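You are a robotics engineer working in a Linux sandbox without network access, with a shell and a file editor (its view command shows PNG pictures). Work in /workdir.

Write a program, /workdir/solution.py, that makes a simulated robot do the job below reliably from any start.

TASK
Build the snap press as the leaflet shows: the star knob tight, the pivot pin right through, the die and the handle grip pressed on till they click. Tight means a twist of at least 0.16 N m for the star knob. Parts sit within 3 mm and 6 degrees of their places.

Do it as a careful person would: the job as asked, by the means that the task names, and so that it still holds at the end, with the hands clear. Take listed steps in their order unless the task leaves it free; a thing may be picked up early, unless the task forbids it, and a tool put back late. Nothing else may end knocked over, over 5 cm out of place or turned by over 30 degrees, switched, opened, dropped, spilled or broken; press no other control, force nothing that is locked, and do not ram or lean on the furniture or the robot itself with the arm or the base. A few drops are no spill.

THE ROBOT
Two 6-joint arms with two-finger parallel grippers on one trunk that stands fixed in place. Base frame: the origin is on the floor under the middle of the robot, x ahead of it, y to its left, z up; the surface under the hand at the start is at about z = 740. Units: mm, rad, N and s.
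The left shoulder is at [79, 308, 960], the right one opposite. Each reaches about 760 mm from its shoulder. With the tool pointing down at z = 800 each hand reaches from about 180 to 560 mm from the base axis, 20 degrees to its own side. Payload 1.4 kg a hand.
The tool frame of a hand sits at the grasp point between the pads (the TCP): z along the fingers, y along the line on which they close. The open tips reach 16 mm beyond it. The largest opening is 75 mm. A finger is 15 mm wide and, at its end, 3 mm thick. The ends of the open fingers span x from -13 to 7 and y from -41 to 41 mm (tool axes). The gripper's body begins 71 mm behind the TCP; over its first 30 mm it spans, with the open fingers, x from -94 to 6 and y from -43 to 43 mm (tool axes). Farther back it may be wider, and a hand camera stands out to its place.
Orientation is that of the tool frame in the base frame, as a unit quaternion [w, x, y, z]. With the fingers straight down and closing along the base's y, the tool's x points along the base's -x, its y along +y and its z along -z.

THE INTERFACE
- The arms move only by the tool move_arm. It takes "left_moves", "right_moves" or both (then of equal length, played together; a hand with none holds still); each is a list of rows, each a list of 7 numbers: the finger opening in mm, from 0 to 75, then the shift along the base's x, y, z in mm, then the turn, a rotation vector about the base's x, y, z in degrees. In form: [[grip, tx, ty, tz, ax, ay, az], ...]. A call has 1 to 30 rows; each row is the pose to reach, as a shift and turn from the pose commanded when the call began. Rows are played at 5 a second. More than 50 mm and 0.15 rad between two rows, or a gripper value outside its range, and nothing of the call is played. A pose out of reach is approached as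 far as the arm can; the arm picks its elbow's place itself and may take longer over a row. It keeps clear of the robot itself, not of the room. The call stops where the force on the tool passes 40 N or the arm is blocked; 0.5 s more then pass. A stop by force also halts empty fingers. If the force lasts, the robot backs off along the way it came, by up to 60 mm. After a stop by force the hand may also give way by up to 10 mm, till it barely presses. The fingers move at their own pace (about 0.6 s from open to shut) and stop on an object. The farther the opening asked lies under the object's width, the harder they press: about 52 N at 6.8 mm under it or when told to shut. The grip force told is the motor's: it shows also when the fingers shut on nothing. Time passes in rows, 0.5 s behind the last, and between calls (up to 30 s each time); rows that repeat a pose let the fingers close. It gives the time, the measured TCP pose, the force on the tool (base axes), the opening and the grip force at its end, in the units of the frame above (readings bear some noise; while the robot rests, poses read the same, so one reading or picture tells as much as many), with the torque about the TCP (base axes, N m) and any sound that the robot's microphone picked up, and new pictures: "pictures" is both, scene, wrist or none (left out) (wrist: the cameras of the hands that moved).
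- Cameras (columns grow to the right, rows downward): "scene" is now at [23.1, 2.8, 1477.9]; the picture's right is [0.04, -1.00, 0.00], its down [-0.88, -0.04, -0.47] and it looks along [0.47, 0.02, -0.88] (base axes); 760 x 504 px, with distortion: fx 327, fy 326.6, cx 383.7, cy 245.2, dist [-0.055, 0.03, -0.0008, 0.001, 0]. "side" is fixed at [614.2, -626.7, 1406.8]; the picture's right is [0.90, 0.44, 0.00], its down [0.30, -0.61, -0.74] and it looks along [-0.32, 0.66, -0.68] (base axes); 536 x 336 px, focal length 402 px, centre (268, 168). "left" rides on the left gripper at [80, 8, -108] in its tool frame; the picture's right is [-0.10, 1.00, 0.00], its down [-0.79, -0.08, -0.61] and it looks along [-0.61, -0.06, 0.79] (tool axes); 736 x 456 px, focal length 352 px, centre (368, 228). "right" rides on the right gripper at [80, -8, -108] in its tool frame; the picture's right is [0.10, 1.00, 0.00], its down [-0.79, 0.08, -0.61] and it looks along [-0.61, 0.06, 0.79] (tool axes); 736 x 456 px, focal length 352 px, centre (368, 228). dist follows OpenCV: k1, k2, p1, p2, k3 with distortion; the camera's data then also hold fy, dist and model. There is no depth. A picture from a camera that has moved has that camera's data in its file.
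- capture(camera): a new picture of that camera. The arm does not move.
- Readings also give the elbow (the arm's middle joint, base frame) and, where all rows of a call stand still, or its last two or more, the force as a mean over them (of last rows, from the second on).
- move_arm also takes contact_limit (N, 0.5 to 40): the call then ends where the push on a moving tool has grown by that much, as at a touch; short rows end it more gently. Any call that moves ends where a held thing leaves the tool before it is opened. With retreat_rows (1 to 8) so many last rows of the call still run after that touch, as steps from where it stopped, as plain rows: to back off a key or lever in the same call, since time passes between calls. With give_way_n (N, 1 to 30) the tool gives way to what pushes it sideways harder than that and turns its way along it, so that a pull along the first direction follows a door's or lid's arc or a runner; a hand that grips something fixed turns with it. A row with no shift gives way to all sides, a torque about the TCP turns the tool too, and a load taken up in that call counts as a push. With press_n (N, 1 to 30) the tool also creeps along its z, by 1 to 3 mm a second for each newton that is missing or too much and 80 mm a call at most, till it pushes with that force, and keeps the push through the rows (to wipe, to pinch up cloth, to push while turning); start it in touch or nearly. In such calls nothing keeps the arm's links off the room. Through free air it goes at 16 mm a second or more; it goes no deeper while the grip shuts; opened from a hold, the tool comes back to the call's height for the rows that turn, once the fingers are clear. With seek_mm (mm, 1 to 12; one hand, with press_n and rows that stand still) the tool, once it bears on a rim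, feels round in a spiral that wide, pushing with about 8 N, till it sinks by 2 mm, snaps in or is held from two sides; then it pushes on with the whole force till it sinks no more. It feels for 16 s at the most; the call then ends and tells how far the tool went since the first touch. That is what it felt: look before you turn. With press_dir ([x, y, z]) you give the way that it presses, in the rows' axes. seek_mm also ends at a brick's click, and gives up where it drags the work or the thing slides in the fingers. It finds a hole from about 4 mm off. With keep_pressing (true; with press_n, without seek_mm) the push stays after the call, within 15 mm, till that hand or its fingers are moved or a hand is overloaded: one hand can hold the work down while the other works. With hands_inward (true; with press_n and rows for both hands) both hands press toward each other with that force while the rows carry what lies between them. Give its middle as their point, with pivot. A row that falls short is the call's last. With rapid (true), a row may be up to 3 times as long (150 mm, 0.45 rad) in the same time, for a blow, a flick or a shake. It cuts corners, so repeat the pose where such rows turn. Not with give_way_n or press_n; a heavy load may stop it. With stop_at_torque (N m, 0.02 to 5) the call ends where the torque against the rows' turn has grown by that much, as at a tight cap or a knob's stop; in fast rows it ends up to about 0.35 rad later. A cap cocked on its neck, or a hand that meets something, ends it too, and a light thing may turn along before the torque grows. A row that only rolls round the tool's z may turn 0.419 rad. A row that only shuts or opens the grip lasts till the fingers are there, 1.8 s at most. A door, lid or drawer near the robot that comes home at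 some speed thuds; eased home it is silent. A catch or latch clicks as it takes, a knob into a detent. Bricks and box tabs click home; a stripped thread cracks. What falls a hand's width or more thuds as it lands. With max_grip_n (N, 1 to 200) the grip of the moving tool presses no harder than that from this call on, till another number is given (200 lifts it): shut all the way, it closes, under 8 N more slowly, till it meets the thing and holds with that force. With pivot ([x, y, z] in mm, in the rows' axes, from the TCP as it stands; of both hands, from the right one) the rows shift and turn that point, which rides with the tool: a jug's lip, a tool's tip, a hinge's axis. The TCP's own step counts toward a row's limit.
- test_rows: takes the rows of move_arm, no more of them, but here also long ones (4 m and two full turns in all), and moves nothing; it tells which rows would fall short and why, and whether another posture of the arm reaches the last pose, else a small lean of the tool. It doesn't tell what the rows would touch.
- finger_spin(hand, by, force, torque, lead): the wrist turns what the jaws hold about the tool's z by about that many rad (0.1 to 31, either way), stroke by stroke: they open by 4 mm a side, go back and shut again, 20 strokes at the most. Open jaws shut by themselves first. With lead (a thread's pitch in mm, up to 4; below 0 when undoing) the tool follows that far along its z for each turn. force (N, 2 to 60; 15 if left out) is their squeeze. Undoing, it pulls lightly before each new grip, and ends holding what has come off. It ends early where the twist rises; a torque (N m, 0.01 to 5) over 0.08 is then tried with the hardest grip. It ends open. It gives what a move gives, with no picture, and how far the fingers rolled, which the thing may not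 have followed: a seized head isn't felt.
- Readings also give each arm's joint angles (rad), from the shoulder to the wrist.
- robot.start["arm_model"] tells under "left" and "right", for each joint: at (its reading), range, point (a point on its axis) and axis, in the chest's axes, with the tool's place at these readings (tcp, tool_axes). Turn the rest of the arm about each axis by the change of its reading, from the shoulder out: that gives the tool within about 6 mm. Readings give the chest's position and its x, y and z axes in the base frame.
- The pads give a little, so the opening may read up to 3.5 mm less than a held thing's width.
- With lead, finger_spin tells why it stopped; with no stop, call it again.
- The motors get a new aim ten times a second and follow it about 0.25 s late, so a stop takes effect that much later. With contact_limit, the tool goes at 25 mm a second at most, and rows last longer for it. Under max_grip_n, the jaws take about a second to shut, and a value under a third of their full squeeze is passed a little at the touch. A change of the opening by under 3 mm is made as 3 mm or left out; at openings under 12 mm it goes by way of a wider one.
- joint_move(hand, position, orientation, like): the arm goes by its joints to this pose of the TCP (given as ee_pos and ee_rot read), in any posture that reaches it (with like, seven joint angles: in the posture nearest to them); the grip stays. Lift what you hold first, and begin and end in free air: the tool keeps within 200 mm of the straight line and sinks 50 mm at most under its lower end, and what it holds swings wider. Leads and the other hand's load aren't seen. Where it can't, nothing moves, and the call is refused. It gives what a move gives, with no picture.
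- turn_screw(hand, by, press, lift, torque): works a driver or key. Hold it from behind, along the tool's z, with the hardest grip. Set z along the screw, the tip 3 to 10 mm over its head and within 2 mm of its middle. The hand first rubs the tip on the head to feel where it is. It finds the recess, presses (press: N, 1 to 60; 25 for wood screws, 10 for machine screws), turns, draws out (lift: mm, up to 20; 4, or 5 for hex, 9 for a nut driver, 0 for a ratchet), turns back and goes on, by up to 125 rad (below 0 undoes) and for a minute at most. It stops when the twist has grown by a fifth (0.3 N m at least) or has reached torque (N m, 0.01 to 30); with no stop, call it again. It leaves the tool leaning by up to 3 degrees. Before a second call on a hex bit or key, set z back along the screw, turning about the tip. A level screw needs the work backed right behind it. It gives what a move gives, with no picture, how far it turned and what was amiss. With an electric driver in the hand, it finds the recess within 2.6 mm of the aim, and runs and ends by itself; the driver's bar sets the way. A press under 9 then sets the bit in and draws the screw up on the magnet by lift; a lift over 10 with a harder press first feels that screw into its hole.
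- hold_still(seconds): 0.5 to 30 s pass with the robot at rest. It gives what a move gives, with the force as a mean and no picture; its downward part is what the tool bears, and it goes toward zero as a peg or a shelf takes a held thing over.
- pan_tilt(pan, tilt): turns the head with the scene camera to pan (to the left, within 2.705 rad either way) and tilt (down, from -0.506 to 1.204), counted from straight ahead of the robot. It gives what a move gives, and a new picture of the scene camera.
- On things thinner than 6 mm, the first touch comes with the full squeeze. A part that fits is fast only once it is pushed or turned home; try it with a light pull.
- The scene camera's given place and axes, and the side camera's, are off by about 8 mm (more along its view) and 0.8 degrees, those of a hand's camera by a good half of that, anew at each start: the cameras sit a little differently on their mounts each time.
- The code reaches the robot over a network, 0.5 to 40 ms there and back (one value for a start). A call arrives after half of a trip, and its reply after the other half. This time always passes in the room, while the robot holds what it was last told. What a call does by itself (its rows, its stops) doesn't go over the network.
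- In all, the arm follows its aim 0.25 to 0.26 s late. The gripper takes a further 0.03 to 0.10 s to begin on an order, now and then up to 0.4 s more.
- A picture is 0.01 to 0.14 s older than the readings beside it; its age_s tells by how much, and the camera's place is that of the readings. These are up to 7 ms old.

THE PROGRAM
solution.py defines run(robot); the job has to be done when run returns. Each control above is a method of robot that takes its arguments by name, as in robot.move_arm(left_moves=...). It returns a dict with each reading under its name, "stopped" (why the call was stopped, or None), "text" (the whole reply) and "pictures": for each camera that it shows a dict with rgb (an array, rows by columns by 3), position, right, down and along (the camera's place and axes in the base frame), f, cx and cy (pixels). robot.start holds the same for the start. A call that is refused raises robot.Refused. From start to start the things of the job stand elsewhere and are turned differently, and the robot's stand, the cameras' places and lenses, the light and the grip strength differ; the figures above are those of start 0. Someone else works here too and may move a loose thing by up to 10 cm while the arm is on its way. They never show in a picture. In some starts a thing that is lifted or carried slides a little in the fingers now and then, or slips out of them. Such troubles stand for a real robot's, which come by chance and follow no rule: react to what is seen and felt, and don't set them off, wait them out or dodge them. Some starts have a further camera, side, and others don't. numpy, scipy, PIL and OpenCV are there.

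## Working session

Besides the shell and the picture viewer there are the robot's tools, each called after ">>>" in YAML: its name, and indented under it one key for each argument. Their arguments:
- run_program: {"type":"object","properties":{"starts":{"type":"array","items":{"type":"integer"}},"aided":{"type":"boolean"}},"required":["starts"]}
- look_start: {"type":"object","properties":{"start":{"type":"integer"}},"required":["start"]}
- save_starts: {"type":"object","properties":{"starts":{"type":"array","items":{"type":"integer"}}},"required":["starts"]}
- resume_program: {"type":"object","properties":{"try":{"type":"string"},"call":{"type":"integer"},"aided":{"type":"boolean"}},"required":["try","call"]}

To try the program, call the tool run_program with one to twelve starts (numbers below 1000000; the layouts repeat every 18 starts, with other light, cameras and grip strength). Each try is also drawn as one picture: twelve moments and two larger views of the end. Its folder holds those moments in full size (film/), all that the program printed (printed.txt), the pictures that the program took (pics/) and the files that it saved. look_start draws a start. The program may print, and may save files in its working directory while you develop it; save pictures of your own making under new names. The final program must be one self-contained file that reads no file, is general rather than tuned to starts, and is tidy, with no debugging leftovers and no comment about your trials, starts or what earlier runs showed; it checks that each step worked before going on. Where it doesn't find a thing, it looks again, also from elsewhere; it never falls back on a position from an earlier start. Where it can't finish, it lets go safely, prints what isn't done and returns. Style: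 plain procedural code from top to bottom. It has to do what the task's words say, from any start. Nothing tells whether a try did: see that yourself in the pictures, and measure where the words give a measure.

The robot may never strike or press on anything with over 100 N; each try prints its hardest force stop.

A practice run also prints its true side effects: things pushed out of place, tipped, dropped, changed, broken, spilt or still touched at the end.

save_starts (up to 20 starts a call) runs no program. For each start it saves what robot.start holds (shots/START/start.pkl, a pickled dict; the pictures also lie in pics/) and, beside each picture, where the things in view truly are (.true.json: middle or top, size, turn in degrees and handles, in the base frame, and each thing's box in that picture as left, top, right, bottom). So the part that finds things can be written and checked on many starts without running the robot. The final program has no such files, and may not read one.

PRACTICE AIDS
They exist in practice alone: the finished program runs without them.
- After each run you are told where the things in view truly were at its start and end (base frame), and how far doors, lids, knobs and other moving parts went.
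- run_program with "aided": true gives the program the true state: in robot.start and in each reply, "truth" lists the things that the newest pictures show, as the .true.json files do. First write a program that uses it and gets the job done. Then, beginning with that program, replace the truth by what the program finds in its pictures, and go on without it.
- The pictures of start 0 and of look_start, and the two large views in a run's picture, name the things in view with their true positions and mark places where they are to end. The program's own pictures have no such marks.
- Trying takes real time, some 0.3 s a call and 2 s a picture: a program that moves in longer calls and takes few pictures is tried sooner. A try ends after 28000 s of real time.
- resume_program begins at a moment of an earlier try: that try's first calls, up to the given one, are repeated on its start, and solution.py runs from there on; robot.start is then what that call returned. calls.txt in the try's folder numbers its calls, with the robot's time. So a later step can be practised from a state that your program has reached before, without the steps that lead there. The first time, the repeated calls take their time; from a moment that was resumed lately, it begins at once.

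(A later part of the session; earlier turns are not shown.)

```bash
cd /workdir && grep -v -e sight -e try runs/014_start22/notes.txt | cut -c1-150
```

```text
[2 2] press [0.73 0.67 0.31 0.3  0.29] [0.74 0.74 0.74 0.74 0.74 0.74 0.21 0.17 0.17 0.15 0.73 0.73] 392
[2 2] leaflet [0.3  0.28 0.21 0.2  0.18] [0.28 0.28 0.28 0.23 0.28] [176.15 -77.72  -8.85] 2.28
[16 6] mount left 0.58 [ 1.26  0.62  0.44 -0.01  0.   -0.  ]
[16 6] misfit [0.27 0.6  2.12 1.44 1.03 0.75 0.76 1.97 2.48 2.89 1.98 1.11 0.26]
[30 10] mount right 0.59 [ 1.11  6.39 -2.33 -0.01  0.01  0.  ]
[30 11] misfit [1.23 1.13 1.12 1.44 0.54 1.23 0.96 1.57 0.88 0.41 0.74 1.12 0.25]
[30 16] head 0.68 [  87.83 -143.16   43.67]
[30 16]   cradle grip 0.7
[30 16] grip 0.85 [-49.99 219.78  17.5 ]
[30 16]   cradle lever 0.73
[30 16] lever 0.88 [ -54.63 -237.11   19.69]
[30 16]   cradle pin 0.66
[30 16] pin 0.81 [-134.85 -280.08   17.42]
[30 19] die 0.67 [-122.9   314.29   12.  ]
[30 25] ram 0.61 [ 34.34 298.23  44.83]
[30 28] spring 0.68 [-181.91    1.73    9.73]
[30 31] knob 0.7 [-104.06 -223.02   11.45]
[30 31] left 0 [-90.  60.   0.] 25.95 0.64
[36 32]    0 tip 10.54 xy [-0.02 -0.47] F [-1.  -0.1 -0.5] M [ 0.01 -0.   -0.02] None
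[37 32]    2 tip 10.01 xy [-0.   -0.54] F [-0.8  1.   0.8] M [ 0.01 -0.02  0.01] None
[38 32]    4 tip 8.24 xy [ 0.27 -0.64] F [0.4 1.  0.2] M [0.03 0.03 0.02] None
[39 32]    6 tip 5.74 xy [-0.51 -0.33] F [-2.4  3.1 -0.2] M [ 0.01 -0.02 -0.01] None
[40 32]    8 tip 4.28 xy [-0.01 -1.35] F [-1.6 -0.1  0. ] M [ 0.03  0.02 -0.02] None
[41 32]    10 tip 1.66 xy [-0.93 -0.8 ] F [ 1.8 -1.3 -0.2] M [ 0.01  0.04 -0.03] None
[42 32]    12 tip 1.35 xy [-0.85 -0.48] F [-0.7  0.2  2.1] M [-0.   -0.01 -0.02] None
[43 32]    14 tip 1.02 xy [-0.87 -0.98] F [ 1.1 -0.6  4. ] M [-0.03  0.01  0.  ] None
[44 32]    16 tip 1.15 xy [-0.77 -0.95] F [-0.8  0.6  3.3] M [-0.01 -0.04  0.  ] None
[45 32]    18 tip 0.98 xy [-0.79 -0.94] F [-0.1  0.8  4.7] M [-0.02 -0.07  0.01] None
[46 32]    20 tip 0.92 xy [-0.8  -0.93] F [-0.8  1.4  4.8] M [-0.03  0.   -0.01] None
[47 32]    22 tip 0.85 xy [-0.86 -0.91] F [ 0.4 -0.4  5.8] M [-0.04 -0.03 -0.02] None
[48 32]    24 tip 0.79 xy [-0.88 -0.9 ] F [0.2 0.6 6.8] M [-0.   -0.01  0.02] None
[49 32]    26 tip 0.74 xy [-0.8  -0.81] F [-1.7  0.7  8.5] M [-0.   -0.06  0.01] None
[50 32]    28 tip 0.54 xy [-0.91 -1.11] F [0.5 0.4 9. ] M [ 0.01  0.01 -0.01] None
[51 32]    30 tip 0.61 xy [-0.81 -1.04] F [-0.6  0.6  8.7] M [-0.04 -0.05  0.  ] None
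[52 32]    32 tip 0.17 xy [-0.61 -0.59] F [-0.6  0.  10.7] M [-0.01 -0.02  0.03] None
[52 32]   seen [ 0.91 -0.24 -0.89 -0.03 -0.03 -0.05]
[54 32] left 35 [-90.   0.   0.] 36.5 1.05
[59 32]    0 tip 10.7 xy [0.46 0.82] F [-0.6  0.7  0.1] M [-0.03 -0.03 -0.05] None
[60 32]    2 tip 7.38 xy [-0.55  0.83] F [0.4 1.1 0.6] M [0.06 0.01 0.04] None
[61 32]    4 tip 6.17 xy [-0.42  0.6 ] F [-0.5  0.5  0.2] M [-0.02  0.04 -0.03] None
[62 32]    6 tip 4.74 xy [0.15 0.  ] F [-0.4  0.7  1.3] M [ 0.06 -0.01 -0.01] None
[63 32]    8 tip 2.55 xy [-0.43  0.54] F [-2.6  3.1  1.1] M [-0.03 -0.04 -0.04] None
[64 32]    10 tip 0.86 xy [-0.37  0.61] F [0.  0.1 1. ] M [0.09 0.03 0.  ] None
[65 32]    12 tip 0.72 xy [ 0.19 -0.31] F [0.1 0.1 0.7] M [ 0.03  0.04 -0.01] None
[66 32]    14 tip 0.77 xy [ 0.54 -0.55] F [1.  0.9 2.1] M [ 0.04  0.07 -0.03] None
[67 32]    16 tip 0.46 xy [ 1.   -0.99] F [-2.   1.9  3.8] M [ 0.05  0.05 -0.02] None
[68 32]    18 tip 0.52 xy [ 1.8  -1.51] F [-0.8  1.6  4.2] M [ 0.05  0.06 -0.01] None
[69 32]    20 tip 0.28 xy [ 2.48 -2.07] F [-0.1  1.7  4.8] M [ 0.08  0.06 -0.01] None
[70 32]    22 tip 0.08 xy [ 3.15 -2.92] F [-1.8  1.3  4.7] M [0.1  0.02 0.  ] None
[71 32]    24 tip 0.04 xy [ 3.96 -3.76] F [-2.2  2.1  5.5] M [ 0.06  0.04 -0.02] None
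[72 32]    26 tip -0.32 xy [ 4.97 -4.58] F [-3.4  3.2  6.8] M [0.07 0.07 0.02] None
[73 32]    28 tip -0.19 xy [ 6.02 -5.72] F [-3.1  3.1  7.3] M [0.09 0.02 0.  ] None
[74 32]    30 tip -0.41 xy [ 6.72 -6.22] F [-4.6  2.7  7.6] M [ 0.07  0.06 -0.05] None
[75 32]    32 tip -0.54 xy [ 7.9  -7.18] F [-3.9  3.1  9. ] M [0.08 0.06 0.  ] None
[75 32]   seen [-1.2   0.2  -0.76  0.01 -0.12  0.04]
[78 32] right 0 [-90.   0.   0.] 29.85 0.44
[87 32]    0 tip 9.1 xy [-0.44  0.08] F [ 1.6  1.6 -1.1] M [0.01 0.01 0.01] None
[88 32]    2 tip 8.75 xy [-0.27  0.16] F [ 0.6 -0.8  1. ] M [0.02 0.03 0.02] None
[89 32]    4 tip 8.01 xy [0.17 0.63] F [-2.9 -2.6 -0.1] M [-0.02 -0.01 -0.01] None
[90 32]    6 tip 7.44 xy [1.04 1.02] F [-5.1 -4.7  1.3] M [ 0.02 -0.05  0.  ] None
[91 32]    8 tip 6.53 xy [1.4  1.66] F [-0.  -0.7  0.5] M [0.01 0.03 0.01] None
[92 32]    10 tip 4.48 xy [1.35 1.75] F [-1.5 -0.3  0.6] M [ 0.    0.01 -0.01] None
[93 32]    12 tip 2.84 xy [1.14 1.96] F [-4.4 -3.8  1. ] M [0.04 0.01 0.  ] None
[94 32]    14 tip 2.12 xy [1.53 1.83] F [-2.4 -2.2  1.5] M [-0.03 -0.02  0.02] None
[95 32]    16 tip 2.07 xy [1.76 2.04] F [-0.3  0.6  2. ] M [-0.01  0.01  0.  ] None
[96 32]    18 tip 1.88 xy [1.68 2.04] F [-0.3 -1.   3. ] M [-0.03  0.    0.03] None
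[97 32]    20 tip 1.63 xy [1.84 2.11] F [1.2 1.  3.6] M [-0.04  0.05  0.01] None
[98 32]    22 tip 1.25 xy [1.64 2.15] F [0.8 1.  6.2] M [-0.06  0.11 -0.03] None
[99 32]    24 tip 1.32 xy [1.7  2.12] F [-0.9 -0.8  5.7] M [ 0.01  0.05 -0.01] None
[100 32]    26 tip 1.25 xy [1.46 2.39] F [2.6 2.9 7. ] M [-0.11  0.05  0.04] None
[101 32]    28 tip 1.54 xy [1.67 2.47] F [4.4 3.8 5.7] M [-0.05  0.07  0.01] None
[102 32]    30 tip 0.89 xy [1.86 2.23] F [0.3 1.1 7.4] M [-0.02  0.07  0.  ] None
[103 32]    32 tip 0.82 xy [1.92 2.09] F [1.  0.5 7. ] M [-0.06  0.05  0.  ] None
[103 32]   seen [ 0.73  1.06 -0.29 -0.03  0.2  -0.12]
[105 32] right 35 [-90.   0.   0.] 36.58 1.03
[110 32]    0 tip 11.48 xy [0.21 0.59] F [0.2 0.1 0.9] M [-0.01  0.03 -0.04] None
[111 32]    2 tip 9.16 xy [-0.39  0.  ] F [-0.7  0.6  1.2] M [-0.04 -0.01 -0.02] None
[112 32]    4 tip 6.16 xy [-0.32  0.04] F [-0.2  0.2  0.8] M [-0.06  0.03 -0.01] None
[113 32]    6 tip 4.71 xy [-0.18  0.1 ] F [-0.5  1.1  1.6] M [-0.06  0.02 -0.03] None
[114 32]    8 tip 2.07 xy [-0.66 -0.38] F [ 0.6 -0.   1.6] M [ 0.03  0.01 -0.05] None
[115 32]    10 tip 0.64 xy [-0.14 -0.02] F [-1.  -0.4  0.9] M [-0.05  0.03 -0.04] None
[116 32]    12 tip 0.72 xy [0.47 0.49] F [-1.4  0.6  1.8] M [-0.06  0.02 -0.01] None
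[117 32]    14 tip 0.2 xy [0.77 1.19] F [-3.3 -2.3  3.8] M [ 0.    0.01 -0.01] None
[118 32]    16 tip 0.48 xy [1.6  1.65] F [-0.1 -0.4  1.7] M [-0.02  0.04 -0.04] None
[119 32]    18 tip -0.37 xy [1.53 2.6 ] F [-2.2 -2.2  5.8] M [-0.09  0.1   0.05] None
[120 32]    20 tip 0.02 xy [2.53 2.75] F [-2.4 -1.9  4.2] M [-0.07  0.09  0.  ] None
[121 32]    22 tip -0.2 xy [3.55 3.87] F [-2.6 -2.8  6.7] M [-0.08  0.05  0.01] None
[122 32]    24 tip -0.46 xy [4.34 4.23] F [-3.5 -2.3  7.1] M [-0.08  0.11 -0.03] None
[123 32]    26 tip -0.62 xy [4.92 4.84] F [-4.1 -2.9  7.9] M [-0.05  0.09 -0.03] None
[124 32]    28 tip -0.51 xy [6.09 5.79] F [-2.9 -2.5  8.5] M [-0.08  0.1  -0.03] None
[125 32]    30 tip -0.84 xy [7.73 7.26] F [-4.7 -4.1  9.6] M [-0.04  0.11  0.  ] None
[126 32]    32 tip -0.79 xy [8.71 8.16] F [-3.5 -3.9  9.9] M [-0.13  0.06 -0.03] None
[126 33]   seen [-1.6  -0.54 -0.58 -0.03 -0.22 -0.06]
```

```bash
cd /workdir && ls -la src && cat build.sh && cat src/a_poses.py src/b_shapes.py
```

```text
total 100
drwxr-xr-x 2 agent agent  4096 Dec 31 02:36 .
drwxr-xr-x 8 agent agent  4096 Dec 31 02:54 ..
-rw-r--r-- 1 agent agent  3400 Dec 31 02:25 a_poses.py
-rw-r--r-- 1 agent agent 10167 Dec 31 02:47 b_shapes.py
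-rw-r--r-- 1 agent agent  9837 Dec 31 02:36 c_vision.py
-rw-r--r-- 1 agent agent  4737 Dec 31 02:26 d_arm.py
-rw-r--r-- 1 agent agent  6642 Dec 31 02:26 e_plan.py
-rw-r--r-- 1 agent agent  4599 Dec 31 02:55 f_move.py
-rw-r--r-- 1 agent agent  5644 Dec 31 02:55 g_calib.py
-rw-r--r-- 1 agent agent 10124 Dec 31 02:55 h_find.py
-rw-r--r-- 1 agent agent 13867 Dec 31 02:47 i_parts.py
-rw-r--r-- 1 agent agent  1216 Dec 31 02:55 y_debug.py
#!/bin/bash
cat src/[a-y]_*.py ${1:-src/z_run.py} > solution.py
"""Builds the snap press with two arms and their hand cameras.

Order of work: find the press, calibrate each arm against it, survey the table,
then fit die, head, knob, spring, ram, lever, pin and grip, checking each one.
Poses are 4 x 4 matrices in mm. The work frame belongs to the press: its origin
lies on the board under the base, z points up and y from the column to the anvil.
"""
import functools
import math

import cv2
import numpy as np
from scipy.sparse.csgraph import dijkstra
from scipy.spatial import ConvexHull
from scipy.spatial.transform import Rotation

DEG = math.pi / 180
UP = np.array([0., 0., 1.])
rng = np.random.default_rng(0)
state = {}


# ------------------------------------------------------------------ poses

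def pose(R=None, p=(0, 0, 0)):
    T = np.eye(4)
    if R is not None:
        T[:3, :3] = R
    T[:3, 3] = p
    return T


def shift(x, y, z):
    return pose(None, (x, y, z))


def spin(axis, angle):
    """Turns about x, y or z (axis 0, 1 or 2), one for each angle given."""
    angle = np.asarray(angle, float)
    T = np.tile(np.eye(4), angle.shape + (1, 1))
    i, j = (axis + 1) % 3, (axis + 2) % 3
    T[..., i, i] = T[..., j, j] = np.cos(angle)
    T[..., j, i] = np.sin(angle)
    T[..., i, j] = -np.sin(angle)
    return T


def rx(degrees):
    return spin(0, np.radians(degrees))


def ry(degrees):
    return spin(1, np.radians(degrees))


def rz(degrees):
    return spin(2, np.radians(degrees))


def rotation(vector):
    return cv2.Rodrigues(np.asarray(vector, float).reshape(3))[0]


def rotvec(R):
    return Rotation.from_matrix(R).as_rotvec()


def inv(T):
    out = np.zeros_like(T)
    out[..., :3, :3] = np.swapaxes(T[..., :3, :3], -1, -2)
    out[..., :3, 3] = -(out[..., :3, :3] @ T[..., :3, 3:])[..., 0]
    out[..., 3, 3] = 1
    return out


def apply(T, X):
    return np.asarray(X, float) @ T[:3, :3].T + T[:3, 3]


def step(d):
    """The pose of a six-vector: a shift and a rotation vector."""
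    return pose(rotation(d[3:]), d[:3])


def gap(A, B):
    """The six-vector that leads from pose A to pose B, in A's axes."""
    D = inv(A) @ B
    return np.r_[D[:3, 3], rotvec(D[:3, :3])]


def adjoint(T):
    """Carries a small step made in frame T over to the frame in which T is given."""
    A = np.zeros((6, 6))
    A[:3, :3] = A[3:, 3:] = T[:3, :3]
    A[:3, 3:] = np.cross(T[:3, 3], T[:3, :3].T).T
    return A


def spread(mm, degrees):
    """A pose covariance from standard deviations, one or three of each kind."""
    return np.diag(np.r_[np.broadcast_to(mm, 3), np.radians(np.broadcast_to(degrees, 3))] ** 2)


def norm(v):
    return np.linalg.norm(v, axis=-1)


def unit(v):
    v = np.asarray(v, float)
    return v / np.maximum(norm(v), 1e-9)[..., None]


def angle_between(a, b):
    return np.degrees(np.arccos(np.clip(np.sum(unit(a) * unit(b), -1), -1, 1)))


def swing(a, b):
    """The shortest turn that takes direction a to direction b."""
    return pose(rotation(unit(np.cross(a, b)) * angle_between(a, b) * DEG))


def about(point, turn):
    """A turn made about a point."""
    return pose(None, point) @ turn @ pose(None, -np.asarray(point, float))


def ramp(x, low, high):
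    return np.clip((x - low) / (high - low), 0, 1)


def grid(*axes):
    """Every combination of the given values, as one flat array for each axis."""
    return [a.ravel() for a in np.meshgrid(*axes, indexing='ij')]


# ------------------------------------------------------------------ shapes of the things

PAINTS = ['any', 'green', 'steel', 'brass', 'black', 'red', 'board', 'wood', 'hole', 'finger', 'paper', 'coil', 'none']
SMOOTH, CREASE, DRAWN = range(3)


def ring(r, z, x=0, y=0, n=24):
    a = np.arange(n) * 2 * np.pi / n
    r = r * (1 + (1 - math.cos(math.pi / n)) * 2 / 3)
    return np.c_[x + r * np.cos(a), y + r * np.sin(a), np.full(n, float(z))]


def lathe(profile, x=0, y=0):
    return np.vstack([ring(r, z, x, y) for r, z in profile])


def oblong(x0, x1, y0, y1, z, r=0):
    corners = np.array([[x1 - r, y1 - r], [x0 + r, y1 - r], [x0 + r, y0 + r], [x1 - r, y0 + r]], float)
    a = np.radians(np.arange(4)[:, None] * 90 + ([0, 30, 60, 90] if r else [0]))
    xy = (corners[:, None] + r * np.stack([np.cos(a), np.sin(a)], -1)).reshape(-1, 2)
    return np.c_[xy, np.full(len(xy), float(z))]


def slab(x0, x1, y0, y1, z0, z1, r=0, top=0, foot=0):
    """A block with upright edges of radius r, and rounded at its top and foot."""
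    def layer(inset, z):
        return oblong(x0 + inset, x1 - inset, y0 + inset, y1 - inset, z, max(r - inset, .2) if r else 0)
    low = [layer(foot, z0), layer(.3 * foot, z0 + .3 * foot), layer(0, z0 + foot)] if foot else [layer(0, z0)]
    high = [layer(0, z1 - top), layer(.3 * top, z1 - .3 * top), layer(top, z1)] if top else [layer(0, z1)]
    return np.vstack(low + high)


def solid(points, paint, creases=False):
    """A convex body; only its outline is looked for unless its creases show, too."""
    return dict(V=np.asarray(points, float), paint=paint, creases=creases)


def loop(points, normal, paint):
    """A closed line drawn on a face, with the given paint inside it."""
    return dict(V=np.asarray(points, float), paint=paint, normal=np.asarray(normal, float))


def loop_edges(item):
    P, normal = item['V'], item['normal']
    ends = np.c_[np.arange(len(P)), np.roll(np.arange(len(P)), -1)]
    outward = unit(np.cross(P[ends[:, 1]] - P, normal))
    outward *= np.sign(np.sum(outward * (P - P.mean(0))))
    return ends, np.stack([np.tile(normal, (len(P), 1)), outward], 1), np.full(len(P), DRAWN)


def hull_edges(hull, creases):
    normals = hull.equations[:, :3]
    face, corner = np.nonzero(hull.neighbors > np.arange(len(normals))[:, None])
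    pair = np.stack([normals[face], normals[hull.neighbors[face, corner]]], 1)
    cosine = np.sum(pair[:, 0] * pair[:, 1], 1)
    ends = np.c_[hull.simplices[face, (corner + 1) % 3], hull.simplices[face, (corner + 2) % 3]]
    real = cosine < .99995
    return ends[real], pair[real], np.where((cosine[real] < .8) & creases, CREASE, SMOOTH)


def body(hull, paint):
    """What is needed of a convex solid for hiding and for bumping: planes and a rounded box."""
    P = hull.points[hull.vertices]
    middle, half = (P.max(0) + P.min(0)) / 2, np.ptp(P, axis=0) / 2
    corner = (half[:2].sum() - np.abs(P - middle)[:, :2].sum(1).max()) / (2 - math.sqrt(2))
    return dict(V=P, planes=np.unique(hull.equations.round(4), axis=0), paint=paint, middle=middle,
                radius=norm(P - middle).max(), box=np.r_[half, min(corner, half[0], half[1])])


def build(*items):
    """A model: the edges of solids and loops, the solids themselves, and points all over them."""
    edges, solids, skin, first = [], [], [], 0
    for item in items:
        paint = PAINTS.index(item['paint'])
        if 'normal' in item:
            (ends, normals, kind), owner = loop_edges(item), -1
        else:
            hull = ConvexHull(item['V'])
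            (ends, normals, kind), owner = hull_edges(hull, item['creases']), len(solids)
            solids.append(body(hull, paint))
            skin += [item['V'][ends[:, 0]] * t + item['V'][ends[:, 1]] * (1 - t) for t in np.linspace(0, 1, 12)]
        edges.append((item['V'], ends + first, normals, kind, np.full(len(ends), owner), np.full(len(ends), paint)))
        first += len(item['V'])
    model = dict(zip(('V', 'ends', 'normals', 'kind', 'owner', 'paint'), map(np.concatenate, zip(*edges))))
    skin = np.vstack(skin)
    model['skin'] = skin[np.unique((skin / 11).round(), axis=0, return_index=True)[1]]
    model['solids'] = solids
    model['middle'] = (model['V'].max(0) + model['V'].min(0)) / 2
    return model


ACROSS = ry(90) @ rz(90)      # takes x, y, z to y, z, x
LENGTHWISE = rx(-90)          # takes z to y
BOARD = (-190, 90, -330, 330)
TABLE_Z = -9


def press_model():
    """The base of the press, with the board that it stands on and the board's holders and cradles."""
    rim = oblong(*BOARD, 0)
    rim = np.vstack([np.linspace(rim[k], rim[(k + 1) % 4], 12, endpoint=False) for k in range(4)])
    post = np.vstack([oblong(-w, w, -60 - w, w - 60, z) for w, z in ((11, 85), (11, 110), (9.15, 113.2))])
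    blocks = [(13.4, 46.6, 183.4, 216.6, 0, 30), (-144.6, -115.4, 255.4, 284.6, 0, 16), (-64.6, -35.4, 185, 255, 0, 12),
              (-65.5, -44.5, -285, -245, 0, 14), (-61.5, -48.5, -295, -235, 0, 8),
              (-141.8, -118.2, -287.3, -272.7, 0, 16), (-158.5, -147.5, -284, -276, 0, 10.5)]
    return build(
        solid(slab(-42, 42, -100, 105, 0, 16.2, 13.7, 3.8, 3.2), 'green'),
        solid(slab(-19, 19, -79, -41, 12, 85, 3.8, 3.6), 'green'),
        solid(post, 'steel', True),
        solid(lathe([(3.9, 113.2), (3.9, 128.5), (2.6, 130)], 0, -60), 'steel'),
        solid(lathe([(17, 16.2), (17, 29.3)], 0, 40), 'steel', True),
        loop(ring(5.9, 29.3, 0, 40), UP, 'hole'),
        loop(apply(ACROSS, oblong(-75.2, -44.8, 45.3, 64, -19)), (-1, 0, 0), 'any'),
        loop(rim, UP, 'board'),
        *[solid(slab(*size), 'wood') for size in blocks],
        loop(oblong(21.2, 38.8, 191.2, 208.8, 30), UP, 'hole'),
        loop(oblong(-136.8, -123.2, 263.2, 276.8, 16), UP, 'hole'))


def head_model():
    items = [solid(slab(-19, 19, -22, 120, 0, 30, 6.4, 1.2), 'green'),
             solid(slab(-7.7, 7.7, 48, 76, 28, 61), 'green', True),
             solid(lathe([(10.4, 30), (10.4, 34)], 0, 100), 'steel'),
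             loop(ring(8.4, 34, 0, 100), UP, 'hole'),
             loop(ring(8.4, 0, 0, 100), -UP, 'hole'),
             loop(oblong(-11.4, 11.4, -11.4, 11.4, 30), UP, 'hole'),
             loop(oblong(-11.4, 11.4, -11.4, 11.4, 0), -UP, 'hole')]
    for s in (-1, 1):
        items += [solid(slab(*sorted((6.75 * s, 15 * s)), 48, 76, 28, 87, 1.5, 1.2), 'green'),
                  loop(apply(ACROSS, ring(4.1, 15 * s, 62, 73)), (s, 0, 0), 'hole'),
                  loop(apply(ACROSS, ring(4.1, 6.75 * s, 62, 73)), (-s, 0, 0), 'hole')]
    return build(*items)


def knob_model():
    a = np.radians((np.arange(6)[:, None] * 60 + [-7, 7]).ravel())
    lobes = [np.c_[r * np.cos(a), r * np.sin(a), np.full(12, z)] for r, z in ((16, 6), (17, 8), (17, 20), (15.6, 23))]
    return build(solid(np.vstack(lobes), 'black'), solid(lathe([(13.2, 0), (13.2, 6)]), 'steel'),
                 loop(ring(7, 23), UP, 'any'), loop(ring(4, 23), UP, 'hole'), loop(ring(4, 0), -UP, 'hole'))


def lever_model():
    return build(
        solid(apply(ACROSS, slab(-13.6, 58.5, -12, 12, -5.7, 5.7, 4)), 'black'),
        solid(apply(LENGTHWISE, lathe([(5.4, 58.5), (5.4, 70.6)])), 'steel'),
        solid(apply(LENGTHWISE, lathe([(9, 70.6), (9, 75.6)])), 'steel'),
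        solid(apply(LENGTHWISE, lathe([(5.45, 75.6), (5.45, 116.4), (3.7, 120.4)])), 'steel'),
        *[loop(apply(ACROSS, ring(4.15, 5.7 * s)), (s, 0, 0), 'any') for s in (-1, 1)])


def turned_model(paint, *profiles, loops=()):
    return build(*[solid(lathe(profile), paint) for profile in profiles], *loops)


# A finger in sections: z, front and back x, and outer and inner y beyond the pad's face.
FINGER = np.array([[13.8, 5, -5.5, 2.3, 0], [5, 4.4, -14, 4.8, 0], [-6, 4, -24, 6.6, 0], [-20, 5, -36, 10.5, 1],
                   [-38, 5, -55, 18.2, 2.7], [-52, 4, -90, 25, 3]])


@functools.lru_cache(None)
def fingers(opening):
    items = [solid(slab(-94, 4, -70, 70, -110, -62), 'none')]
    for s in (-1, 1):
        cuts = [[[front, inner, z], [front, outer, z], [back, inner + min(3, .8 * outer), z], [back, inner, z]]
                for z, front, back, outer, inner in FINGER]
        cuts = (np.array(cuts) + [0, opening / 2, 0]) * [1, s, 1]
        items += [solid(np.vstack(cuts[k:k + 2]), 'finger') for k in range(len(cuts) - 1)]
    return build(*items)


# Each part goes on along its own -z.
MODELS = {
    'press': press_model(),
    'leaflet': build(solid(slab(1, 170, -210, 210, 0, 304), 'none'),
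                     loop(apply(ACROSS, oblong(-210, 210, 0, 304, 0)), (-1, 0, 0), 'paper')),
    'die': turned_model('brass', [(2.8, 0), (5.6, 4.4), (5.6, 11)], [(11, 11), (11, 23), (10, 24)]),
    'head': head_model(),
    'knob': knob_model(),
    'spring': turned_model('coil', [(13, 0), (14, 1.2), (14, 18.8), (13, 20)]),
    'ram': turned_model('steel', [(5.8, 0), (8.1, 4.5), (8.1, 80)], [(14.5, 80), (14.5, 89), (13.5, 90)]),
    'lever': lever_model(),
    'pin': turned_model('brass', [(1.8, 0), (3.7, 3.5), (3.7, 36.5)], [(7.5, 36.5), (7.5, 49.2), (6.7, 50)]),
    'grip': turned_model('red', [(11.5, 0), (11.5, 6), (11, 12)], [(11, 12), (11.5, 50), (11.5, 92), (7.7, 100)],
                         loops=[loop(ring(5.4, 0), -UP, 'hole')]),
}
WEIGHT = {'head': .2, 'ram': .12, 'lever': .1}

# A part's main paint, whether it is round about its z, how it can rest, and where its cradle holds it.
PARTS = {
    'head': dict(paint='green', round=False, rests=[ry(0), ry(90), ry(-90)]),
    'grip': dict(paint='red', round=True, rests=[ry(90), ry(0)], cradle=shift(-50, 170, 17) @ LENGTHWISE),
    'lever': dict(paint='black', round=False, rests=[rx(2.5) @ ry(90), rx(2.5) @ ry(-90), ry(0)], cradle=shift(-55, -290.5, 20)),
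    'pin': dict(paint='brass', round=True, rests=[ry(83.5), ry(180)], cradle=shift(-110, -280, 17.5) @ ry(-90)),
    'die': dict(paint='brass', round=True, rests=[ry(0), ry(56), ry(90), ry(180)]),
    'ram': dict(paint='steel', round=True, rests=[ry(0), ry(85.2), ry(180)]),
    'spring': dict(paint='coil', round=True, rests=[ry(0), ry(90)]),
    'knob': dict(paint='black', round=True, rests=[ry(0), rz(30), ry(90), ry(90) @ rz(30), ry(180)]),
}
```

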